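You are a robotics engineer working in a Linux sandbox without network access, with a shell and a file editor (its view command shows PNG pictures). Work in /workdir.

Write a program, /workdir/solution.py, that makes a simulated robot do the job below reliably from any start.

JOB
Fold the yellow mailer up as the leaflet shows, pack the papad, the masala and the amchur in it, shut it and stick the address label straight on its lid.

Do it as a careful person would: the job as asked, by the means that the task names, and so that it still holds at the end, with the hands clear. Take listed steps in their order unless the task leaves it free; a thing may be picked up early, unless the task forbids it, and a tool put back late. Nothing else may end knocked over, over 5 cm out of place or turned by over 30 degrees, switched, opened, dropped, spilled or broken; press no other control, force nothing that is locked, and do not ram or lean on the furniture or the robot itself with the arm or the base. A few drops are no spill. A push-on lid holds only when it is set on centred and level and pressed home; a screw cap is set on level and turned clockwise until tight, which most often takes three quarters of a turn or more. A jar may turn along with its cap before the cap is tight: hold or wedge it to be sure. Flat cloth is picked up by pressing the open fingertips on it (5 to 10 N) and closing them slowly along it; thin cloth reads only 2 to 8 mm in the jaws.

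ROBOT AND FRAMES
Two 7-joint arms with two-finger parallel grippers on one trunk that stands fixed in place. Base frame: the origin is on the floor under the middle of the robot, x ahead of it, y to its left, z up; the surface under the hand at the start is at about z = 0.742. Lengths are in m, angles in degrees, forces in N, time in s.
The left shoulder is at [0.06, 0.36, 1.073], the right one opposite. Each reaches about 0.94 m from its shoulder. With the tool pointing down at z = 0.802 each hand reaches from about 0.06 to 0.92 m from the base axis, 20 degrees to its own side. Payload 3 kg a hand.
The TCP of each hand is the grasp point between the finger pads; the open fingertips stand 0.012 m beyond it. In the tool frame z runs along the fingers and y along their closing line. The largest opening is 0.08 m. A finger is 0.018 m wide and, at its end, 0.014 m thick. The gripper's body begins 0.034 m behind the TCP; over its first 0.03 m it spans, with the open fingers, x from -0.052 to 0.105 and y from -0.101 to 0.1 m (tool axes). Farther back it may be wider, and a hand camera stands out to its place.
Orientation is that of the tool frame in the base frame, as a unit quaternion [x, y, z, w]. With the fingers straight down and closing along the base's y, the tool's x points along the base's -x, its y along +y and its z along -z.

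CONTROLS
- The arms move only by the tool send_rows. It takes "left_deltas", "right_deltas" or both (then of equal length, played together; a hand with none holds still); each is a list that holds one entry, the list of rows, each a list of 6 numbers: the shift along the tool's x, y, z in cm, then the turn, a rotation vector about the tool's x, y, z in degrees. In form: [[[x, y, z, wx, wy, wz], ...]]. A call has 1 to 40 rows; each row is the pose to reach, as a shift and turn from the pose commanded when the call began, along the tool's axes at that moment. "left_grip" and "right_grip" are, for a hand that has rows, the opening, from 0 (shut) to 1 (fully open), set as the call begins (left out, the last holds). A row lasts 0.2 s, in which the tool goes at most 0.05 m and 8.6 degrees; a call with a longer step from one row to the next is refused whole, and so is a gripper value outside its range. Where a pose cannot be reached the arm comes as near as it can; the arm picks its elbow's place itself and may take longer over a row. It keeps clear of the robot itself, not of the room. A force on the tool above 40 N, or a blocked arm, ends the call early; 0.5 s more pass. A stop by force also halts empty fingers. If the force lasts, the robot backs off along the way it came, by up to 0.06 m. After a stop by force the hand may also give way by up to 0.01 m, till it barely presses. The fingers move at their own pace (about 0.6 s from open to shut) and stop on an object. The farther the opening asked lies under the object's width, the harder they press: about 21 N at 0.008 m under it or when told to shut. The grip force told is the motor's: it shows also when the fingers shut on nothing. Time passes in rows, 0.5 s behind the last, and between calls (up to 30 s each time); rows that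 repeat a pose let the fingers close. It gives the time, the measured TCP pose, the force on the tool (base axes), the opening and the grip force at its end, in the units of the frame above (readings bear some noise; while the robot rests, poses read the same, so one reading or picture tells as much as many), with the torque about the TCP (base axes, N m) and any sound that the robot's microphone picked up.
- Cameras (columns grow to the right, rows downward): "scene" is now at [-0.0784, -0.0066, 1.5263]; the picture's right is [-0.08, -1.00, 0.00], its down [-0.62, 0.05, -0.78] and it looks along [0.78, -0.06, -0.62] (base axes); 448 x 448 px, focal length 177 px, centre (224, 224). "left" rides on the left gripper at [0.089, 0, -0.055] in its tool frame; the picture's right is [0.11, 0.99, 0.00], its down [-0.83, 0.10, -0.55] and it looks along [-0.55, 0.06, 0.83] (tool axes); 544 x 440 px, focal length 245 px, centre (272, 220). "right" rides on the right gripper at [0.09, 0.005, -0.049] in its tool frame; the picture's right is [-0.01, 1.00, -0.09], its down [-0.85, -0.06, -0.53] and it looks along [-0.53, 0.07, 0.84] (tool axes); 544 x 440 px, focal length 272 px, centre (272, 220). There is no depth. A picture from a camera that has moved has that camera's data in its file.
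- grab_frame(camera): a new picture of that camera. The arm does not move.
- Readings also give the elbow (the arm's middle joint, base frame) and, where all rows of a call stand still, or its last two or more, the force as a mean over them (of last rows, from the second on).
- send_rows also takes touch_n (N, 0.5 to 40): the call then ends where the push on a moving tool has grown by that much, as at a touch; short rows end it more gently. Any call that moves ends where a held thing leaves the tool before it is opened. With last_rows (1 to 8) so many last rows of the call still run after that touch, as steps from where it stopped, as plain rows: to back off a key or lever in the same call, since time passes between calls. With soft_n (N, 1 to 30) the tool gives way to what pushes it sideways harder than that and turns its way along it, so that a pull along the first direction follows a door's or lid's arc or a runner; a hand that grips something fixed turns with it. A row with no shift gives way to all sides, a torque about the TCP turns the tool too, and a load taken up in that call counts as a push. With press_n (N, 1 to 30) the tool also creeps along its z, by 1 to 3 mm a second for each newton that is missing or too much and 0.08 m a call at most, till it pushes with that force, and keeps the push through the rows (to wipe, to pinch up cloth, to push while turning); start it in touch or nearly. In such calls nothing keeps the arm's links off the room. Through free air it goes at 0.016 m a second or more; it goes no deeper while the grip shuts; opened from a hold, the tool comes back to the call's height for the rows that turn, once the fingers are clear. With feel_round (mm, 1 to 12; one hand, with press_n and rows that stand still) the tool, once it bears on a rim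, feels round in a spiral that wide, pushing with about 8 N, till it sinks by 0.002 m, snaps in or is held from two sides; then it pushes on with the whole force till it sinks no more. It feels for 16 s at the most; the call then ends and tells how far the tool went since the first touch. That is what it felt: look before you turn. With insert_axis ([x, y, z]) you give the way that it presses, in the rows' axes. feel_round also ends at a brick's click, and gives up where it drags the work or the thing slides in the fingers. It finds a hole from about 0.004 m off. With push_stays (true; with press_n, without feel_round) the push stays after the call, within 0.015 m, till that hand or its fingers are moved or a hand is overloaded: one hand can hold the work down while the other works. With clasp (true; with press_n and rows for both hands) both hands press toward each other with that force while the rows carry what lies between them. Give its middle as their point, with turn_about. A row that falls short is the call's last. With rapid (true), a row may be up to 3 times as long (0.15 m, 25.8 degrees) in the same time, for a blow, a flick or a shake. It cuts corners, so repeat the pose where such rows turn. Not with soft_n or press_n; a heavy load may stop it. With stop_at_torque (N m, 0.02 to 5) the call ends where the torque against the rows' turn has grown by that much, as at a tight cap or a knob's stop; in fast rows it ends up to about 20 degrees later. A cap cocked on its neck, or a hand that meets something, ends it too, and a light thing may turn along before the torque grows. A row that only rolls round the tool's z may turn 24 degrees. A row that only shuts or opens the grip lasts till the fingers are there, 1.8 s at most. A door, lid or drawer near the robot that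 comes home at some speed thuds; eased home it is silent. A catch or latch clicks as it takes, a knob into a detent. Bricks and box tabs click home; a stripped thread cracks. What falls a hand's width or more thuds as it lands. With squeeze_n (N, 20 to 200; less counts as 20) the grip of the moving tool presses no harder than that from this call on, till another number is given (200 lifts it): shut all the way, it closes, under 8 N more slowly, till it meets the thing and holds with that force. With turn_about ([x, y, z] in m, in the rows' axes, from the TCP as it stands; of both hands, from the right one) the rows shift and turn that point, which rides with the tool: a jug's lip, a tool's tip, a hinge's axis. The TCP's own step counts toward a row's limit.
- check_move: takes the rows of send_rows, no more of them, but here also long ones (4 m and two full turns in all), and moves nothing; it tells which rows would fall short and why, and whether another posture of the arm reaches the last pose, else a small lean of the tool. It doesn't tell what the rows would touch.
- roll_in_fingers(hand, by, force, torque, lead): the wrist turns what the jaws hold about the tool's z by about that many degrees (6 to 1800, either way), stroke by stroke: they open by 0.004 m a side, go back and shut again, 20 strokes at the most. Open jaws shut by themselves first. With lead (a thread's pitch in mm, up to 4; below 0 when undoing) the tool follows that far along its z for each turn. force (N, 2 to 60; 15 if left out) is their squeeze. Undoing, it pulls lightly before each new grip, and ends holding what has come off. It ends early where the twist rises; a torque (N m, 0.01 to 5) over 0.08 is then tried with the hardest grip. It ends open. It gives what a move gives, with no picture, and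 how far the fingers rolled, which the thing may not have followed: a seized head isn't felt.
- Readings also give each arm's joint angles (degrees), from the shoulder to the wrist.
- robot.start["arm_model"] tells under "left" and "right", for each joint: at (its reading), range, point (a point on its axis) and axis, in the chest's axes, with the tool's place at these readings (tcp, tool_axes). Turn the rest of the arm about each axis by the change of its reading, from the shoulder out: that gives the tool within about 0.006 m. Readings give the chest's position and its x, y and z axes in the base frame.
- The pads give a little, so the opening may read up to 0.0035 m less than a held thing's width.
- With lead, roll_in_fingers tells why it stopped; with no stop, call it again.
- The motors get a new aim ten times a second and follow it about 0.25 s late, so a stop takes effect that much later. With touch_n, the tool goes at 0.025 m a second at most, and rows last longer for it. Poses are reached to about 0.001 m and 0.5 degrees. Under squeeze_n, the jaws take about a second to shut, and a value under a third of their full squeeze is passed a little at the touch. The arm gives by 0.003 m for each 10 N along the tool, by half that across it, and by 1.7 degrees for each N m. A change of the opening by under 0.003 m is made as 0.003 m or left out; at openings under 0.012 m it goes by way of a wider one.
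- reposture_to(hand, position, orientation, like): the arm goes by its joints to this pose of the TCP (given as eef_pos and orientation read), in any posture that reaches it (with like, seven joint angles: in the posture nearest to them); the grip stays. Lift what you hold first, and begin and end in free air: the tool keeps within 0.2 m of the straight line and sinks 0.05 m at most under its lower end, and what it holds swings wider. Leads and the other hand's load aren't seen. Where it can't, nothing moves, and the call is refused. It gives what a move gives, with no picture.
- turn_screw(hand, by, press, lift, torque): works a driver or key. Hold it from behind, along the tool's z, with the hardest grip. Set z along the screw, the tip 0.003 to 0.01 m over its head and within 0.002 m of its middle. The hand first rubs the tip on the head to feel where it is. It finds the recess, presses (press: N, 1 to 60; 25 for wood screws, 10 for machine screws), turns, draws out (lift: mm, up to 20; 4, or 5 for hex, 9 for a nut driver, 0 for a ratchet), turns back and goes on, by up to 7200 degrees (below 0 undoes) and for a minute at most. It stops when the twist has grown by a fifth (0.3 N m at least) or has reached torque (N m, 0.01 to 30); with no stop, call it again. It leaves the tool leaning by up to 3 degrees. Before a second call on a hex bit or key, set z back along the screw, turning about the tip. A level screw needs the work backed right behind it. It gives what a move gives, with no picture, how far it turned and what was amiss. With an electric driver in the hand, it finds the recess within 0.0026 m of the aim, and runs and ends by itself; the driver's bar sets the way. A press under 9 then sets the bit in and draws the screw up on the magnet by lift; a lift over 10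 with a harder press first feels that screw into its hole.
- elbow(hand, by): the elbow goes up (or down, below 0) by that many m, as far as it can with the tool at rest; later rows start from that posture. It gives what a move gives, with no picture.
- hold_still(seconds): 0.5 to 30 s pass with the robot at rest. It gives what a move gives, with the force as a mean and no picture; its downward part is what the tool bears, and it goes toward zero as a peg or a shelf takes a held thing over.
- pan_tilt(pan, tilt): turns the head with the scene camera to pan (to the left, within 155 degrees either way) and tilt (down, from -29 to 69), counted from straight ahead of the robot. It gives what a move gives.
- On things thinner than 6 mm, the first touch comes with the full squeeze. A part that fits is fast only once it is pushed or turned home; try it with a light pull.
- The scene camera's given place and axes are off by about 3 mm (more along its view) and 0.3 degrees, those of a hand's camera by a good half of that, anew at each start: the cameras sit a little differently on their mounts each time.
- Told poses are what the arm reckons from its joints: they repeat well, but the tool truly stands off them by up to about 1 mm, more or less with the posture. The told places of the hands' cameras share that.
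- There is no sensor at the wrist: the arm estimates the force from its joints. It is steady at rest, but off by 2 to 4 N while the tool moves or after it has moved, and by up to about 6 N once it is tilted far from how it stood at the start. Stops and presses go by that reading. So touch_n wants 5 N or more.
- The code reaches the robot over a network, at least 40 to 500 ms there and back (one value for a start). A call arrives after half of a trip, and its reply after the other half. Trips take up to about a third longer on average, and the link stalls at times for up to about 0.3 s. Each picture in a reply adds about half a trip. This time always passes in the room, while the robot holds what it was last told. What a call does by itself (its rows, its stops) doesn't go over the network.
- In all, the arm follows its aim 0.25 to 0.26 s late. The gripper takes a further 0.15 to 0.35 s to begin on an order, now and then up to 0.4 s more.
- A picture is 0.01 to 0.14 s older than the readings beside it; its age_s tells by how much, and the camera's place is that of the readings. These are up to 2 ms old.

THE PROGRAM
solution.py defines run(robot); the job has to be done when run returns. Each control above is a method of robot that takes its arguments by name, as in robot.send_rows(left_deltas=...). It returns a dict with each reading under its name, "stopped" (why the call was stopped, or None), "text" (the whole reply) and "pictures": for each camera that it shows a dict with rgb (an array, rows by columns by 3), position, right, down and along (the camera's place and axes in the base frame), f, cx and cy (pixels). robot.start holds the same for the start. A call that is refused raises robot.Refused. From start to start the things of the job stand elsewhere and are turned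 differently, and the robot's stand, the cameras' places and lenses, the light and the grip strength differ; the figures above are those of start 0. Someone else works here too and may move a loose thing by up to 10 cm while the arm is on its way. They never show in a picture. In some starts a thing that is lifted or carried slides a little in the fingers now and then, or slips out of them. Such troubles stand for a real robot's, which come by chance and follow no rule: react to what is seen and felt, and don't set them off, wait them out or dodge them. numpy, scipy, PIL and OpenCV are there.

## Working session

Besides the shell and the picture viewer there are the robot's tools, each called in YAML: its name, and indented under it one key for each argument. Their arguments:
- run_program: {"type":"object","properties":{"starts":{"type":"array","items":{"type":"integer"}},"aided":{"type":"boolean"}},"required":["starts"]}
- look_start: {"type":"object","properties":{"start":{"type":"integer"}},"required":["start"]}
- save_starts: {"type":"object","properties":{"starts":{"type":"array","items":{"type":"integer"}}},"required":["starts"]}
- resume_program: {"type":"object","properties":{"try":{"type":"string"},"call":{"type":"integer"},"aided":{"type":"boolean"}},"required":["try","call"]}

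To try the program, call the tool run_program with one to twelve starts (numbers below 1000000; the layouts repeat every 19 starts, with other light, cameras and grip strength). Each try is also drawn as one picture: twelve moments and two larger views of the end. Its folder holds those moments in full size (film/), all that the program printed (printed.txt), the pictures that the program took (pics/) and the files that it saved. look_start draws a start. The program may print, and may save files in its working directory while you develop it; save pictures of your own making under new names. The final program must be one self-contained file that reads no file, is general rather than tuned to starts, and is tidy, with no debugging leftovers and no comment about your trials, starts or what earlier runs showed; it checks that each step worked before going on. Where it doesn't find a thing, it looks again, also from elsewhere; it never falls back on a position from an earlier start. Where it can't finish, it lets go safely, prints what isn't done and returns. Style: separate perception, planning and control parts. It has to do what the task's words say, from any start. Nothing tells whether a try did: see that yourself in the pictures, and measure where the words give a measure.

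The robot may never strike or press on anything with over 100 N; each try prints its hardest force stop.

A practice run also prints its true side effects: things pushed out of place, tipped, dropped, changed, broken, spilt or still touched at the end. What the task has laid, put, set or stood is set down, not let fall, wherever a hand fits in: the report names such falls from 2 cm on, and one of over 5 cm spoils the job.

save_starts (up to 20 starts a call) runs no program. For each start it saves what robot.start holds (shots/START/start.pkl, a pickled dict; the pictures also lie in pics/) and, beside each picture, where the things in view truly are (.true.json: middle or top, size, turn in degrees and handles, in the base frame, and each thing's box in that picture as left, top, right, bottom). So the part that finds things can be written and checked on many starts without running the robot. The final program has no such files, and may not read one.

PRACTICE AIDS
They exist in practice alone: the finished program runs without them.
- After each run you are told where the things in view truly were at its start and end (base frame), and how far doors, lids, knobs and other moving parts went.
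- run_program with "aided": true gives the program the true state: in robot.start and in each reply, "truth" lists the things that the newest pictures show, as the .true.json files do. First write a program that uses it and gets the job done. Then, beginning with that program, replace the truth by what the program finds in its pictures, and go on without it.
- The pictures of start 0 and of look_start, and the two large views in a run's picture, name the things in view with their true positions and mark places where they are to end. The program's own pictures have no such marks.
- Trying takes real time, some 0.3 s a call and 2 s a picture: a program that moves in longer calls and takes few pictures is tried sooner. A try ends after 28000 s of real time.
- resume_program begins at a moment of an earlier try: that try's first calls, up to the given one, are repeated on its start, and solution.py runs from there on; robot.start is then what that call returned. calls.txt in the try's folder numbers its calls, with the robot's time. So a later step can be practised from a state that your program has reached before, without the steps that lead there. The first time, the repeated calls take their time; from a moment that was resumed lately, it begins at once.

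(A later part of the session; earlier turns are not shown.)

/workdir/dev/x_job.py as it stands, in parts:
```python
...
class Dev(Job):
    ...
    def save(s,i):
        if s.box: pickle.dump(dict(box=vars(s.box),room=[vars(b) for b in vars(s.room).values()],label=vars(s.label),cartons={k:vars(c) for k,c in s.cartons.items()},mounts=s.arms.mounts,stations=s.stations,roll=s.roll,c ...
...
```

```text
truly, at the end (base frame, m): address label middle [0.523, -0.127, 0.796], turned -88.0 degrees; yellow mailer right wall top middle [0.526, -0.187, 0.796], turned to 94.7 degrees (shut 90.0, open 0.0); yellow mailer left wall top middle [0.521, -0.026, 0.797], turned to 81.0 degrees (shut 90.0, open 0.0); yellow mailer right lid wing middle [0.527, -0.178, 0.773], turned to 92.7 degrees (shut 90.0, open 0.0); yellow mailer right outer wall middle [0.526, -0.191, 0.767], turned to 89.6 degrees (shut 90.0, open 0.0); yellow mailer right inner wall middle [0.526, -0.184, 0.767], turned to 84.6 degrees (shut 90.0, open 0.0); yellow mailer left lid wing middle [0.522, -0.035, 0.773], turned to 92.2 degrees (shut 90.0, open 0.0); yellow mailer left outer wall middle [0.521, -0.022, 0.767], turned to 89.6 degrees (shut 90.0, open 0.0); yellow mailer left inner wall middle [0.521, -0.029, 0.769], turned to 98.2 degrees (shut 90.0, open 0.0); yellow mailer lid middle [0.524, -0.107, 0.794], turned to 91.5 degrees (shut 90.0, open 0.0); yellow mailer front wall middle [0.469, -0.108, 0.767], turned to 89.4 degrees (shut 90.0, open 0.0); yellow mailer back wall middle [0.577, -0.105, 0.767], turned to 91.0 degrees (shut 90.0, open 0.0); mailer leaflet middle [0.86, -0.393, 0.868], turned -103.0 degrees
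truly, parts that move: yellow mailer left inner wall turns from 90 (shut) to 0 (open) degrees: -0 at the start, -0 to 129.3 on the way, 98.2 at the end; yellow mailer left wall top turns from 90 (shut) to 0 (open) degrees: -0 at the start, -0.1 to 81.1 on the way, 81 at the end; yellow mailer right outer wall turns from 90 (shut) to 0 (open) degrees: -0 at the start, -1.3 to 90.4 on the way, 89.6 at the end; yellow mailer right front ear turns from 90 (shut) to 0 (open) degrees: -0 at the start, -13.1 to 139.8 on the way, 89.5 at the end; yellow mailer right wall top turns from 90 (shut) to 0 (open) degrees: -0 at the start, -0.2 to 95.4 on the way, 94.7 at the end; yellow mailer right inner wall turns from 90 (shut) to 0 (open) degrees: -0 at the start, -0 to 108.9 on the way, 84.6 at the end; yellow mailer left outer wall turns from 90 (shut) to 0 (open) degrees: -0 at the start, -0 to 90.5 on the way, 89.6 at the end; yellow mailer front wall turns from 90 (shut) to 0 (open) degrees: 0 at the start, 0 to 141.1 on the way, 89.4 at the end
The mailer is folded, packed, shut and labelled.

start 86: the program ran to its end; ended at 1029 s after 553 calls; force stops 0; side effects: none; picture: runs/090_start86/film.png
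truly, at the start (base frame, m): yellow mailer middle [0.453, -0.186, 0.732], turned -55.0 degrees; papad middle [0.606, 0.092, 0.739], turned 74.0 degrees; yellow mailer inside top [0.457, -0.184, 0.734], turned -55.0 degrees; masala middle [0.515, 0.133, 0.741], turned -119.0 degrees; amchur middle [0.669, 0.17, 0.741], turned 61.0 degrees; address label middle [0.511, -0.513, 0.806], turned -90.0 degrees; yellow mailer right front ear middle [0.446, -0.32, 0.732], turned to -0.0 degrees (shut 90.0, open 0.0); yellow mailer front wall middle [0.384, -0.235, 0.732], turned to 0.0 degrees (shut 90.0, open 0.0); yellow mailer right outer wall middle [0.52, -0.28, 0.732], turned to -0.0 degrees (shut 90.0, open 0.0); yellow mailer right wall top middle [0.539, -0.308, 0.732], turned to -0.0 degrees (shut 90.0, open 0.0); yellow mailer right inner wall middle [0.558, -0.335, 0.732], turned to -0.0 degrees (shut 90.0, open 0.0); yellow mailer right back ear middle [0.582, -0.224, 0.732], turned to 0.0 degrees (shut 90.0, open 0.0); yellow mailer back wall middle [0.523, -0.137, 0.732], turned to -0.0 degrees (shut 90.0, open 0.0); yellow mailer left front ear middle [0.325, -0.148, 0.732], turned to -0.0 degrees (shut 90.0, open 0.0); yellow mailer left outer wall middle [0.387, -0.092, 0.732], turned to -0.0 degrees (shut 90.0, open 0.0); yellow mailer left back ear middle [0.461, -0.052, 0.732], turned to 0.0 degrees (shut 90.0, open 0.0)
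truly, at the end (base frame, m): address label middle [0.493, -0.078, 0.793], turned -83.0 degrees; yellow mailer right wall top middle [0.497, -0.14, 0.794], turned to 80.7 degrees (shut 90.0, open 0.0); yellow mailer left wall top middle [0.478, 0.023, 0.793], turned to 86.4 degrees (shut 90.0, open 0.0); yellow mailer right lid wing middle [0.497, -0.13, 0.768], turned to 93.2 degrees (shut 90.0, open 0.0); yellow mailer right outer wall middle [0.497, -0.143, 0.763], turned to 89.6 degrees (shut 90.0, open 0.0); yellow mailer right inner wall middle [0.497, -0.136, 0.765], turned to 98.5 degrees (shut 90.0, open 0.0); yellow mailer left lid wing middle [0.48, 0.014, 0.768], turned to 91.6 degrees (shut 90.0, open 0.0); yellow mailer left outer wall middle [0.477, 0.026, 0.763], turned to 89.5 degrees (shut 90.0, open 0.0); yellow mailer left inner wall middle [0.478, 0.019, 0.764], turned to 92.9 degrees (shut 90.0, open 0.0); yellow mailer lid middle [0.488, -0.058, 0.791], turned to 91.5 degrees (shut 90.0, open 0.0); yellow mailer front wall middle [0.433, -0.065, 0.762], turned to 89.4 degrees (shut 90.0, open 0.0); yellow mailer back wall middle [0.541, -0.052, 0.763], turned to 91.0 degrees (shut 90.0, open 0.0); label feeder middle [0.556, -0.514, 0.768], turned -90.0 degrees; mailer leaflet middle [0.846, -0.229, 0.864], turned -102.0 degrees
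truly, parts that move: yellow mailer right front ear turns from 90 (shut) to 0 (open) degrees: -0 at the start, -11.9 to 139.6 on the way, 89.5 at the end; yellow mailer front wall turns from 90 (shut) to 0 (open) degrees: 0 at the start, 0 to 140.5 on the way, 89.4 at the end; yellow mailer right outer wall turns from 90 (shut) to 0 (open) degrees: -0 at the start, -0.7 to 90.4 on the way, 89.6 at the end; yellow mailer right wall top turns from 90 (shut) to 0 (open) degrees: -0 at the start, -0.2 to 99.3 on the way, 80.7 at the end; yellow mailer right inner wall turns from 90 (shut) to 0 (open) degrees: -0 at the start, -0 to 111.2 on the way, 98.5 at the end; yellow mailer right back ear turns from 90 (shut) to 0 (open) degrees: 0 at the start, -6.2 to 137.2 on the way, 89.5 at the end; yellow mailer back wall turns from 90 (shut) to 0 (open) degrees: -0 at the start, -0 to 91.3 on the way, 91 at the end; yellow mailer left front ear turns from 90 (shut) to 0 (open) degrees: -0 at the start, -11.9 to 138.7 on the way, 89.5 at the end
The mailer is folded, packed, shut and labelled.

start 87: the program ran to its end; ended at 1203 s after 592 calls; force stops 0; side effects: none; picture: runs/090_start87/film.png
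truly, at the start (base frame, m): yellow mailer middle [0.6, -0.261, 0.74], turned 27.0 degrees; papad middle [0.69, 0.031, 0.748], turned 87.0 degrees; yellow mailer inside top [0.599, -0.257, 0.741], turned 27.0 degrees; masala middle [0.817, 0.105, 0.749], turned -166.0 degrees; amchur middle [0.78, -0.087, 0.748], turned 135.0 degrees; address label middle [0.629, -0.625, 0.814], turned -101.0 degrees; yellow mailer right lid wing middle [0.614, -0.074, 0.74], turned to 0.0 degrees (shut 90.0, open 0.0); yellow mailer left front ear middle [0.541, -0.38, 0.74], turned to -0.0 degrees (shut 90.0, open 0.0); yellow mailer left inner wall middle [0.442, -0.341, 0.74], turned to -0.0 degrees (shut 90.0, open 0.0); yellow mailer left wall top middle [0.47, -0.327, 0.74], turned to -0.0 degrees (shut 90.0, open 0.0); yellow mailer left outer wall middle [0.497, -0.313, 0.74], turned to -0.0 degrees (shut 90.0, open 0.0); yellow mailer tuck flap middle [0.494, -0.05, 0.74], turned to -0.0 degrees (shut 90.0, open 0.0); yellow mailer right back ear middle [0.66, -0.142, 0.74], turned to 0.0 degrees (shut 90.0, open 0.0); yellow mailer lid middle [0.528, -0.118, 0.74], turned to -0.0 degrees (shut 90.0, open 0.0); yellow mailer front wall middle [0.637, -0.333, 0.74], turned to 0.0 degrees (shut 90.0, open 0.0); yellow mailer left back ear middle [0.469, -0.238, 0.74], turned to 0.0 degrees (shut 90.0, open 0.0)
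truly, at the end (base frame, m): address label middle [0.593, -0.085, 0.795], turned -84.0 degrees; yellow mailer right wall top middle [0.6, -0.146, 0.795], turned to 93.6 degrees (shut 90.0, open 0.0); yellow mailer left wall top middle [0.582, 0.021, 0.796], turned to 80.2 degrees (shut 90.0, open 0.0); yellow mailer right lid wing middle [0.601, -0.138, 0.773], turned to 89.8 degrees (shut 90.0, open 0.0); yellow mailer right outer wall middle [0.601, -0.15, 0.768], turned to 89.5 degrees (shut 90.0, open 0.0); yellow mailer left lid wing middle [0.584, 0.013, 0.773], turned to 89.5 degrees (shut 90.0, open 0.0); yellow mailer right inner wall middle [0.6, -0.143, 0.768], turned to 85.7 degrees (shut 90.0, open 0.0); yellow mailer left outer wall middle [0.582, 0.024, 0.768], turned to 89.6 degrees (shut 90.0, open 0.0); yellow mailer left inner wall middle [0.583, 0.017, 0.769], turned to 98.9 degrees (shut 90.0, open 0.0); yellow mailer lid middle [0.592, -0.063, 0.793], turned to 91.5 degrees (shut 90.0, open 0.0); yellow mailer front wall middle [0.538, -0.068, 0.767], turned to 89.4 degrees (shut 90.0, open 0.0); yellow mailer tuck flap middle [0.541, -0.068, 0.766], turned to 88.1 degrees (shut 90.0, open 0.0); yellow mailer back wall middle [0.644, -0.057, 0.768], turned to 91.1 degrees (shut 90.0, open 0.0); mailer leaflet middle [0.947, -0.305, 0.871], turned -98.0 degrees
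truly, parts that move: yellow mailer right lid wing turns from 90 (shut) to 0 (open) degrees: 0 at the start, 0 to 152.7 on the way, 89.8 at the end; yellow mailer left front ear turns from 90 (shut) to 0 (open) degrees: -0 at the start, -12.3 to 137.8 on the way, 89.5 at the end; yellow mailer left inner wall turns from 90 (shut) to 0 (open) degrees: -0 at the start, -0 to 130.4 on the way, 98.9 at the end; yellow mailer left wall top turns from 90 (shut) to 0 (open) degrees: -0 at the start, -0.1 to 80.5 on the way, 80.2 at the end; yellow mailer left outer wall turns from 90 (shut) to 0 (open) degrees: -0 at the start, -0 to 90.6 on the way, 89.6 at the end; yellow mailer tuck flap turns from 90 (shut) to 0 (open) degrees: -0 at the start, -0 to 127.7 on the way, 88.1 at the end; yellow mailer right back ear turns from 90 (shut) to 0 (open) degrees: 0 at the start, -6.6 to 136.2 on the way, 89.5 at the end; yellow mailer lid turns from 90 (shut) to 0 (open) degrees: -0 at the start, -0 to 91.5 on the way, 91.5 at the end
While trying to press the label on straight: it found no way there; nothing moved
The mailer is folded, packed, shut and labelled.

start 88: the program ran to its end; ended at 1145 s after 522 calls; force stops 0; side effects: none; picture: runs/090_start88/film.png
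truly, at the start (base frame, m): yellow mailer middle [0.499, 0.002, 0.74], turned -89.0 degrees; papad middle [0.479, 0.264, 0.748], turned 58.0 degrees; yellow mailer inside top [0.503, 0.002, 0.742], turned -89.0 degrees; masala middle [0.614, 0.383, 0.749], turned -118.0 degrees; amchur middle [0.48, 0.42, 0.749], turned 93.0 degrees; address label middle [0.695, -0.302, 0.814], turned -103.0 degrees; yellow mailer left inner wall middle [0.495, 0.183, 0.74], turned to -0.0 degrees (shut 90.0, open 0.0); yellow mailer front wall middle [0.422, 0.0, 0.74], turned to 0.0 degrees (shut 90.0, open 0.0); yellow mailer right front ear middle [0.425, -0.114, 0.74], turned to -0.0 degrees (shut 90.0, open 0.0); yellow mailer left wall top middle [0.495, 0.154, 0.74], turned to -0.0 degrees (shut 90.0, open 0.0); yellow mailer right outer wall middle [0.502, -0.12, 0.74], turned to -0.0 degrees (shut 90.0, open 0.0); yellow mailer right wall top middle [0.503, -0.15, 0.74], turned to -0.0 degrees (shut 90.0, open 0.0); yellow mailer left outer wall middle [0.496, 0.124, 0.74], turned to -0.0 degrees (shut 90.0, open 0.0); yellow mailer left back ear middle [0.573, 0.118, 0.74], turned to 0.0 degrees (shut 90.0, open 0.0); yellow mailer left front ear middle [0.42, 0.114, 0.74], turned to -0.0 degrees (shut 90.0, open 0.0); yellow mailer right inner wall middle [0.504, -0.18, 0.74], turned to 0.0 degrees (shut 90.0, open 0.0)
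truly, at the end (base frame, m): address label middle [0.487, -0.06, 0.793], turned -81.0 degrees; yellow mailer left wall top middle [0.469, 0.052, 0.795], turned to 78.0 degrees (shut 90.0, open 0.0); yellow mailer right wall top middle [0.499, -0.129, 0.794], turned to 93.9 degrees (shut 90.0, open 0.0); yellow mailer left lid wing middle [0.471, 0.045, 0.772], turned to 88.9 degrees (shut 90.0, open 0.0); yellow mailer left outer wall middle [0.468, 0.056, 0.767], turned to 89.6 degrees (shut 90.0, open 0.0); yellow mailer left inner wall middle [0.469, 0.049, 0.769], turned to 101.0 degrees (shut 90.0, open 0.0); yellow mailer right lid wing middle [0.499, -0.121, 0.772], turned to 89.6 degrees (shut 90.0, open 0.0); yellow mailer right outer wall middle [0.499, -0.132, 0.767], turned to 89.5 degrees (shut 90.0, open 0.0); yellow mailer right inner wall middle [0.498, -0.125, 0.767], turned to 85.3 degrees (shut 90.0, open 0.0); yellow mailer lid middle [0.484, -0.038, 0.792], turned to 91.5 degrees (shut 90.0, open 0.0); yellow mailer front wall middle [0.433, -0.047, 0.767], turned to 89.3 degrees (shut 90.0, open 0.0); yellow mailer tuck flap middle [0.436, -0.046, 0.766], turned to 88.0 degrees (shut 90.0, open 0.0); yellow mailer back wall middle [0.534, -0.03, 0.767], turned to 91.1 degrees (shut 90.0, open 0.0); label feeder middle [0.739, -0.312, 0.776], turned -103.0 degrees
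truly, parts that move: yellow mailer left inner wall turns from 90 (shut) to 0 (open) degrees: -0 at the start, -0 to 131.2 on the way, 101 at the end; yellow mailer front wall turns from 90 (shut) to 0 (open) degrees: 0 at the start, 0 to 139.5 on the way, 89.3 at the end; yellow mailer right front ear turns from 90 (shut) to 0 (open) degrees: -0 at the start, -10.2 to 138.6 on the way, 89.4 at the end; yellow mailer left wall top turns from 90 (shut) to 0 (open) degrees: -0 at the start, -0.1 to 78.9 on the way, 78 at the end; yellow mailer right outer wall turns from 90 (shut) to 0 (open) degrees: -0 at the start, -1 to 90.5 on the way, 89.5 at the end; yellow mailer right wall top turns from 90 (shut) to 0 (open) degrees: -0 at the start, -0.2 to 95.2 on the way, 93.9 at the end; yellow mailer left outer wall turns from 90 (shut) to 0 (open) degrees: -0 at the start, -0 to 90.6 on the way, 89.6 at the end; yellow mailer left back ear turns from 90 (shut) to 0 (open) degrees: 0 at the start, -7.1 to 134.1 on the way, 89.5 at the end
The mailer is folded, packed, shut and labelled.

start 89: the program ran to its end; ended at 1297 s after 599 calls; force stops 0; side effects: none; picture: runs/090_start89/film.png
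truly, at the start (base frame, m): yellow mailer middle [0.721, -0.014, 0.733], turned 64.0 degrees; papad middle [0.802, 0.336, 0.741], turned 59.0 degrees; yellow mailer inside top [0.717, -0.012, 0.735], turned 64.0 degrees; masala middle [0.71, 0.343, 0.742], turned -147.0 degrees; amchur middle [0.718, 0.25, 0.742], turned -22.0 degrees; address label middle [0.636, -0.282, 0.807], turned -111.0 degrees; yellow mailer left wall top middle [0.659, -0.143, 0.733], turned to -0.0 degrees (shut 90.0, open 0.0); yellow mailer left outer wall middle [0.672, -0.116, 0.733], turned to -0.0 degrees (shut 90.0, open 0.0); yellow mailer left back ear middle [0.605, -0.074, 0.733], turned to 0.0 degrees (shut 90.0, open 0.0); yellow mailer left inner wall middle [0.646, -0.17, 0.733], turned to 0.0 degrees (shut 90.0, open 0.0); yellow mailer left front ear middle [0.746, -0.142, 0.733], turned to -0.0 degrees (shut 90.0, open 0.0); label feeder middle [0.678, -0.299, 0.769], turned -111.0 degrees; yellow mailer left lid wing middle [0.537, -0.03, 0.733], turned to 0.0 degrees (shut 90.0, open 0.0); yellow mailer back wall middle [0.649, 0.021, 0.733], turned to -0.0 degrees (shut 90.0, open 0.0); yellow mailer tuck flap middle [0.511, 0.087, 0.733], turned to -0.0 degrees (shut 90.0, open 0.0); yellow mailer right lid wing middle [0.618, 0.14, 0.733], turned to 0.0 degrees (shut 90.0, open 0.0)
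truly, at the end (base frame, m): address label middle [0.711, 0.077, 0.788], turned -76.0 degrees; yellow mailer left wall top middle [0.687, 0.177, 0.788], turned to 83.9 degrees (shut 90.0, open 0.0); yellow mailer right wall top middle [0.726, 0.017, 0.788], turned to 81.3 degrees (shut 90.0, open 0.0); yellow mailer left lid wing middle [0.69, 0.169, 0.766], turned to 91.1 degrees (shut 90.0, open 0.0); yellow mailer left outer wall middle [0.686, 0.18, 0.761], turned to 89.5 degrees (shut 90.0, open 0.0); yellow mailer right lid wing middle [0.725, 0.025, 0.766], turned to 91.5 degrees (shut 90.0, open 0.0); yellow mailer right outer wall middle [0.727, 0.013, 0.761], turned to 89.5 degrees (shut 90.0, open 0.0); yellow mailer left inner wall middle [0.688, 0.173, 0.762], turned to 95.3 degrees (shut 90.0, open 0.0); yellow mailer right inner wall middle [0.725, 0.02, 0.762], turned to 97.8 degrees (shut 90.0, open 0.0); yellow mailer lid middle [0.707, 0.097, 0.786], turned to 91.5 degrees (shut 90.0, open 0.0); yellow mailer front wall middle [0.655, 0.084, 0.76], turned to 89.6 degrees (shut 90.0, open 0.0); yellow mailer tuck flap middle [0.658, 0.085, 0.76], turned to 88.0 degrees (shut 90.0, open 0.0); yellow mailer back wall middle [0.757, 0.109, 0.761], turned to 90.8 degrees (shut 90.0, open 0.0); label feeder middle [0.678, -0.299, 0.769], turned -111.0 degrees; mailer leaflet middle [1.093, -0.07, 0.864], turned -95.0 degrees
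truly, parts that move: yellow mailer left wall top turns from 90 (shut) to 0 (open) degrees: -0 at the start, -0.1 to 84.1 on the way, 83.9 at the end; yellow mailer left outer wall turns from 90 (shut) to 0 (open) degrees: -0 at the start, -0 to 90.6 on the way, 89.5 at the end; yellow mailer left back ear turns from 90 (shut) to 0 (open) degrees: 0 at the start, -6.4 to 137.2 on the way, 89.5 at the end; yellow mailer left inner wall turns from 90 (shut) to 0 (open) degrees: 0 at the start, 0 to 131 on the way, 95.3 at the end; yellow mailer left front ear turns from 90 (shut) to 0 (open) degrees: -0 at the start, -10.8 to 139.5 on the way, 89.5 at the end; yellow mailer left lid wing turns from 90 (shut) to 0 (open) degrees: 0 at the start, -1.4 to 154.8 on the way, 91.1 at the end; yellow mailer back wall turns from 90 (shut) to 0 (open) degrees: -0 at the start, -0 to 91.4 on the way, 90.8 at the end; yellow mailer tuck flap turns from 90 (shut) to 0 (open) degrees: -0 at the start, -0 to 127.7 on the way, 88 at the end
The mailer is folded, packed, shut and labelled.

start 90: the program ran to its end; ended at 1203 s after 543 calls; force stops 0; side effects: none; picture: runs/090_start90/film.png
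truly, at the start (base frame, m): yellow mailer middle [0.519, 0.13, 0.75], turned -119.0 degrees; papad middle [0.534, 0.441, 0.757], turned -22.0 degrees; yellow mailer inside top [0.522, 0.128, 0.752], turned -119.0 degrees; masala middle [0.685, 0.382, 0.759], turned 148.0 degrees; amchur middle [0.445, 0.396, 0.758], turned -7.0 degrees; address label middle [0.748, -0.248, 0.824], turned -48.0 degrees; yellow mailer left front ear middle [0.501, 0.266, 0.75], turned to -0.0 degrees (shut 90.0, open 0.0); yellow mailer left inner wall middle [0.61, 0.293, 0.75], turned to -0.0 degrees (shut 90.0, open 0.0); yellow mailer left wall top middle [0.594, 0.265, 0.75], turned to -0.0 degrees (shut 90.0, open 0.0); yellow mailer left outer wall middle [0.578, 0.236, 0.75], turned to -0.0 degrees (shut 90.0, open 0.0); yellow mailer front wall middle [0.446, 0.171, 0.75], turned to 0.0 degrees (shut 90.0, open 0.0); yellow mailer right back ear middle [0.536, -0.006, 0.75], turned to 0.0 degrees (shut 90.0, open 0.0); yellow mailer right lid wing middle [0.614, -0.039, 0.75], turned to 0.0 degrees (shut 90.0, open 0.0); yellow mailer right outer wall middle [0.46, 0.025, 0.75], turned to -0.0 degrees (shut 90.0, open 0.0); yellow mailer right wall top middle [0.444, -0.004, 0.75], turned to -0.0 degrees (shut 90.0, open 0.0); yellow mailer back wall middle [0.592, 0.09, 0.75], turned to -0.0 degrees (shut 90.0, open 0.0)
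truly, at the end (base frame, m): address label middle [0.527, -0.059, 0.81], turned -78.0 degrees; yellow mailer left wall top middle [0.503, 0.047, 0.811], turned to 78.6 degrees (shut 90.0, open 0.0); yellow mailer right wall top middle [0.54, -0.124, 0.81], turned to 93.5 degrees (shut 90.0, open 0.0); yellow mailer left lid wing middle [0.506, 0.038, 0.786], turned to 92.3 degrees (shut 90.0, open 0.0); yellow mailer right lid wing middle [0.539, -0.115, 0.786], turned to 92.6 degrees (shut 90.0, open 0.0); yellow mailer left outer wall middle [0.502, 0.05, 0.781], turned to 89.6 degrees (shut 90.0, open 0.0); yellow mailer right outer wall middle [0.541, -0.127, 0.781], turned to 89.6 degrees (shut 90.0, open 0.0); yellow mailer left inner wall middle [0.504, 0.043, 0.783], turned to 100.6 degrees (shut 90.0, open 0.0); yellow mailer right inner wall middle [0.54, -0.12, 0.781], turned to 85.8 degrees (shut 90.0, open 0.0); yellow mailer lid middle [0.522, -0.038, 0.808], turned to 91.5 degrees (shut 90.0, open 0.0); yellow mailer front wall middle [0.469, -0.05, 0.78], turned to 89.4 degrees (shut 90.0, open 0.0); yellow mailer tuck flap middle [0.472, -0.049, 0.779], turned to 88.1 degrees (shut 90.0, open 0.0); yellow mailer back wall middle [0.573, -0.027, 0.781], turned to 91.1 degrees (shut 90.0, open 0.0); label feeder middle [0.782, -0.217, 0.786], turned -48.0 degrees
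truly, parts that move: yellow mailer left front ear turns from 90 (shut) to 0 (open) degrees: -0 at the start, -14.2 to 138.9 on the way, 89.5 at the end; yellow mailer left inner wall turns from 90 (shut) to 0 (open) degrees: -0 at the start, -0 to 132.4 on the way, 100.6 at the end; yellow mailer left wall top turns from 90 (shut) to 0 (open) degrees: -0 at the start, -0.1 to 80.1 on the way, 78.6 at the end; yellow mailer left outer wall turns from 90 (shut) to 0 (open) degrees: -0 at the start, -0 to 90.5 on the way, 89.6 at the end; yellow mailer front wall turns from 90 (shut) to 0 (open) degrees: 0 at the start, 0 to 141.6 on the way, 89.4 at the end; yellow mailer right back ear turns from 90 (shut) to 0 (open) degrees: 0 at the start, -6.7 to 136.5 on the way, 89.5 at the end; yellow mailer right lid wing turns from 90 (shut) to 0 (open) degrees: 0 at the start, 0 to 155.5 on the way, 92.6 at the end; yellow mailer right outer wall turns from 90 (shut) to 0 (open) degrees: -0 at the start, -1.3 to 90.4 on the way, 89.6 at the end
While trying to pack the amchur: the amchur is no longer there
The mailer is folded, packed, shut and labelled.

start 91: the program ran to its end; ended at 1225 s after 636 calls; force stops 1, the hardest at 40 N; side effects: none; picture: runs/090_start91/film.png
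truly, at the start (base frame, m): yellow mailer middle [0.492, -0.24, 0.749], turned 34.0 degrees; papad middle [0.432, 0.181, 0.757], turned 159.0 degrees; yellow mailer inside top [0.489, -0.236, 0.751], turned 34.0 degrees; masala middle [0.62, 0.139, 0.757], turned -125.0 degrees; amchur middle [0.61, 0.037, 0.758], turned -157.0 degrees; address label middle [0.507, -0.499, 0.823], turned -143.0 degrees; yellow mailer left outer wall middle [0.393, -0.307, 0.749], turned to -0.0 degrees (shut 90.0, open 0.0); yellow mailer left front ear middle [0.443, -0.369, 0.749], turned to -0.0 degrees (shut 90.0, open 0.0); yellow mailer left wall top middle [0.369, -0.324, 0.749], turned to -0.0 degrees (shut 90.0, open 0.0); yellow mailer front wall middle [0.537, -0.306, 0.749], turned to 0.0 degrees (shut 90.0, open 0.0); yellow mailer left inner wall middle [0.345, -0.34, 0.749], turned to 0.0 degrees (shut 90.0, open 0.0); yellow mailer left back ear middle [0.354, -0.239, 0.749], turned to 0.0 degrees (shut 90.0, open 0.0); yellow mailer back wall middle [0.446, -0.174, 0.749], turned to -0.0 degrees (shut 90.0, open 0.0); yellow mailer left lid wing middle [0.319, -0.166, 0.749], turned to 0.0 degrees (shut 90.0, open 0.0); yellow mailer right front ear middle [0.629, -0.241, 0.749], turned to -0.0 degrees (shut 90.0, open 0.0); yellow mailer right outer wall middle [0.59, -0.172, 0.749], turned to -0.0 degrees (shut 90.0, open 0.0)
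truly, at the end (base frame, m): address label middle [0.49, -0.061, 0.801], turned -78.0 degrees; yellow mailer left wall top middle [0.467, 0.048, 0.803], turned to 78.6 degrees (shut 90.0, open 0.0); yellow mailer right wall top middle [0.504, -0.128, 0.802], turned to 93.6 degrees (shut 90.0, open 0.0); yellow mailer right lid wing middle [0.503, -0.12, 0.781], turned to 90.6 degrees (shut 90.0, open 0.0); yellow mailer left lid wing middle [0.47, 0.04, 0.781], turned to 89.9 degrees (shut 90.0, open 0.0); yellow mailer right outer wall middle [0.505, -0.131, 0.776], turned to 89.5 degrees (shut 90.0, open 0.0); yellow mailer left outer wall middle [0.467, 0.051, 0.776], turned to 89.6 degrees (shut 90.0, open 0.0); yellow mailer left inner wall middle [0.468, 0.044, 0.778], turned to 100.5 degrees (shut 90.0, open 0.0); yellow mailer right inner wall middle [0.503, -0.124, 0.776], turned to 85.6 degrees (shut 90.0, open 0.0); yellow mailer lid middle [0.486, -0.04, 0.799], turned to 91.4 degrees (shut 90.0, open 0.0); yellow mailer front wall middle [0.433, -0.051, 0.775], turned to 89.3 degrees (shut 90.0, open 0.0); yellow mailer tuck flap middle [0.436, -0.051, 0.774], turned to 88.1 degrees (shut 90.0, open 0.0); yellow mailer back wall middle [0.538, -0.029, 0.776], turned to 91.1 degrees (shut 90.0, open 0.0); mailer leaflet middle [0.792, -0.247, 0.881], turned -99.0 degrees; label feeder middle [0.535, -0.535, 0.785], turned -143.0 degrees
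truly, parts that move: yellow mailer left outer wall turns from 90 (shut) to 0 (open) degrees: -0 at the start, -0 to 90.6 on the way, 89.6 at the end; yellow mailer left front ear turns from 90 (shut) to 0 (open) degrees: -0 at the start, -10.4 to 139.5 on the way, 89.5 at the end; yellow mailer left wall top turns from 90 (shut) to 0 (open) degrees: -0 at the start, -0.1 to 80.6 on the way, 78.6 at the end; yellow mailer front wall turns from 90 (shut) to 0 (open) degrees: 0 at the start, 0 to 139.6 on the way, 89.3 at the end; yellow mailer left inner wall turns from 90 (shut) to 0 (open) degrees: 0 at the start, 0 to 130.3 on the way, 100.5 at the end; yellow mailer left back ear turns from 90 (shut) to 0 (open) degrees: 0 at the start, -6.6 to 136.1 on the way, 89.5 at the end; yellow mailer back wall turns from 90 (shut) to 0 (open) degrees: -0 at the start, -0 to 91.5 on the way, 91.1 at the end; yellow mailer left lid wing turns from 90 (shut) to 0 (open) degrees: 0 at the start, -1.4 to 151.8 on the way, 89.9 at the end
While trying to fold up the front wall: the mailer is not where it was
While trying to take the label: it found no way there; nothing moved
The mailer is folded, packed, shut and labelled.
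```

View /workdir/runs/090_start80/film.png

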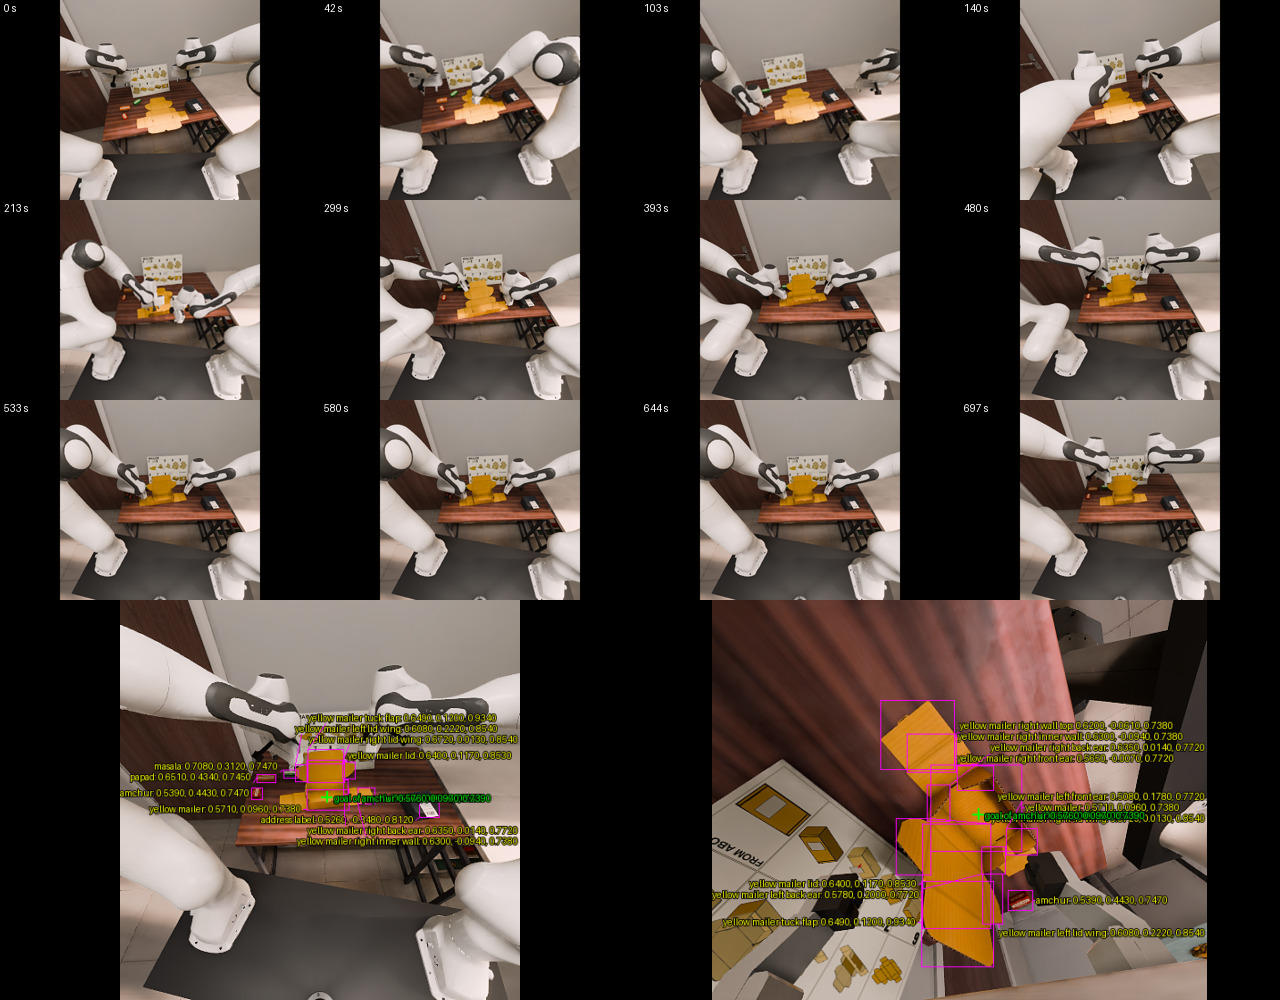

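```bash
cd /workdir && ls runs/090_start80 runs/090_start80/pics | tail -40; sed -n 1,5p runs/090_start80/calls.txt | cut -c1-300; tail -110 runs/090_start80/calls.txt | cut -c1-200
```

```text
295_right.json
295_right.png
296_scene.json
296_scene.png
304_left.json
304_left.png
305_right.json
305_right.png
306_scene.json
306_scene.png
327_left.json
327_left.png
328_right.json
328_right.png
329_scene.json
329_scene.png
332_left.json
332_left.png
333_right.json
333_right.png
334_scene.json
334_scene.png
345_left.json
345_left.png
346_right.json
346_right.png
347_scene.json
347_scene.png
349_left.json
349_left.png
350_right.json
350_right.png
351_scene.json
351_scene.png
362_left.json
362_left.png
363_right.json
363_right.png
364_scene.json
364_scene.png
1 1.2 s hold_still
2 1.5 s grab_frame
3 4.5 s send_rows
4 5.9 s pan_tilt
5 6.2 s grab_frame
224 488.8 s grab_frame
225 489.3 s grab_frame
226 489.8 s grab_frame
227 493.8 s send_rows
228 496.4 s send_rows
229 499.6 s send_rows
230 505.0 s send_rows
231 513.8 s hold_still
232 515.8 s send_rows
233 519.2 s send_rows
234 521.1 s send_rows
235 523.5 s send_rows
236 525.9 s send_rows
237 526.2 s grab_frame
238 526.6 s grab_frame
239 527.1 s grab_frame
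240 530.1 s reposture_to
241 532.3 s send_rows
242 532.6 s grab_frame
243 533.1 s grab_frame
244 533.5 s grab_frame
245 537.6 s send_rows
246 540.1 s send_rows
247 543.9 s send_rows
248 548.3 s send_rows
249 557.1 s hold_still
250 559.3 s send_rows
251 562.2 s send_rows
252 564.2 s send_rows
253 567.2 s send_rows
254 569.6 s send_rows
255 570.0 s grab_frame
256 570.4 s grab_frame
257 570.8 s grab_frame
258 576.7 s reposture_to
259 579.0 s send_rows
260 579.2 s grab_frame
261 579.7 s grab_frame
262 580.1 s grab_frame
263 584.3 s send_rows
264 585.5 s send_rows
265 586.7 s send_rows
266 587.9 s send_rows
267 589.1 s send_rows
268 590.5 s send_rows
269 591.6 s send_rows
270 592.0 s grab_frame
271 592.4 s grab_frame
272 592.8 s grab_frame
273 597.8 s send_rows
274 599.4 s send_rows
275 600.4 s send_rows
276 601.4 s send_rows
277 604.6 s send_rows
278 607.0 s send_rows
279 609.5 s send_rows
280 610.7 s send_rows
281 612.1 s send_rows
282 613.5 s send_rows
283 615.1 s send_rows
284 616.5 s send_rows
285 619.5 s send_rows
286 623.4 s send_rows
287 625.4 s send_rows
288 628.0 s send_rows
289 630.4 s send_rows
290 633.0 s send_rows
291 634.0 s send_rows
292 634.3 s grab_frame
293 634.7 s grab_frame
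294 635.2 s grab_frame
295 640.2 s reposture_to
296 642.6 s send_rows
297 642.9 s grab_frame
298 643.4 s grab_frame
299 643.8 s grab_frame
300 647.9 s send_rows
301 649.0 s send_rows
302 650.3 s send_rows
303 651.5 s send_rows
304 652.6 s send_rows
305 654.6 s send_rows
306 657.2 s send_rows
307 659.4 s send_rows
308 661.2 s send_rows
309 662.2 s send_rows
310 662.5 s grab_frame
311 662.9 s grab_frame
312 663.4 s grab_frame
313 669.0 s send_rows
314 669.3 s grab_frame
315 669.7 s grab_frame
316 670.2 s grab_frame
317 674.2 s send_rows
318 675.4 s send_rows
319 676.6 s send_rows
320 677.8 s send_rows
321 679.0 s send_rows
322 681.0 s send_rows
323 683.6 s send_rows
324 685.8 s send_rows
325 687.7 s send_rows
326 688.7 s send_rows
327 689.0 s grab_frame
328 689.4 s grab_frame
329 689.9 s grab_frame
330 694.3 s send_rows
331 695.3 s send_rows
332 696.3 s send_rows
333 697.3 s send_rows
```

```bash
cd /workdir && ls runs/090_start80; cat dev/trk.py | head -60; python3 - <<'E'
from PIL import Image
d='runs/090_start80/pics/'
fs=['294_left','295_right','296_scene','304_left','305_right','306_scene','327_left','328_right','329_scene','332_left','333_right','334_scene']
im=Image.new('RGB',(544*3,440*4))
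for i,f in enumerate(fs):
    im.paste(Image.open(d+f+'.png').convert('RGB'),(544*(i%3),440*(i//3)))
im.save('tmp/a.png')
E
```

```text
calls.txt
film
film.png
pics
printed.txt
solution.py
exec(open('/workdir/dev/lib.py').read())
ANGLE={'front wall':'front','back wall':'back','lid':'lid','tuck flap':'flap'}
for h_ in HANDS: ANGLE.update({f'{h_} {a}':f'{h_}_{b}' for a,b in (('outer wall','outer'),('wall top','rim'),('inner wall','inner'),('front ear','front_ear'),('back ear','back_ear'),('lid wing','wing'))})
def short(k): return ''.join(w[0] for w in k.split('_')) if '_' in k else k[:2]
_s=start(0); ARMS={h:ArmModel(_s['arm_model'][h],_s['chest position']) for h in HANDS}
def tracks(run,only=None):
    """yields (n, where, views, prior, expected, truth pose+angles, fresh angle names)"""
    d='/workdir/runs/'+run.replace('_','_start'); R=[json.loads(l) for l in open(d+'/raw.jsonl')]
    fs=sorted([f for f in glob.glob(d+'/pics/*.png') if '/000_' not in f],key=lambda f:int(os.path.basename(f).split('_')[0])); P=dict(zip([r['n'] for r in R if r['call']=='grab_frame'],fs))
    f=open(d+'/tracks.pkl','rb')
    while 1:
        try: n0,n1,prior,e,box,mounts=pickle.load(f)
        except EOFError: return
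        if only and n1 not in only or n0+1 not in P or n0>=len(R): continue
        last=[r for r in R[:n0] if 'left_eef_pos' in r][-1]
        balls=np.vstack([hand_balls(pose_of(np.array(last[h+'_eef_pos']),Rotation.from_quat(last[h+'_orientation']).as_matrix(),0),last[h+'_gripper_width']) for h in HANDS]+[ARMS[h].balls(np.array(last[h+'_joint angles'])) for h in HANDS])
        views=[View(P[n][:-4].split('_')[-1],pic(P[n]),mounts[P[n][:-4].split('_')[-1]],balls) for n in range(n0+1,n1+1) if n in P]
        T={t['name'].replace('yellow mailer ',''):t for r in R[n0:n1] for t in r.get('truth',[])}; prior=Mailer(**prior); A={ANGLE[k]:T[k]['now'] for k in ANGLE if k in T}
        t=prior.but(**e).but(**A)
        if 'yellow mailer' in T: m=T['yellow mailer']; t=t.but(x=m['centre'][0],y=m['centre'][1],yaw=m['yaw'])
        else:
            k=[k for k in ('front wall','back wall','left outer wall','right outer wall') if k in T]
            if k: dd=np.mean([np.array(T[q]['centre'])-t.slabs()[ANGLE[q]][0].mean(0) for q in k],0); t=t.but(x=t.x+dd[0],y=t.y+dd[1])
        yield n1,'/'.join(w.split('+')[0].replace('fold_','') for w in R[n0]['where'] if not w.startswith('track')),views,prior,e,t,A,T
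```

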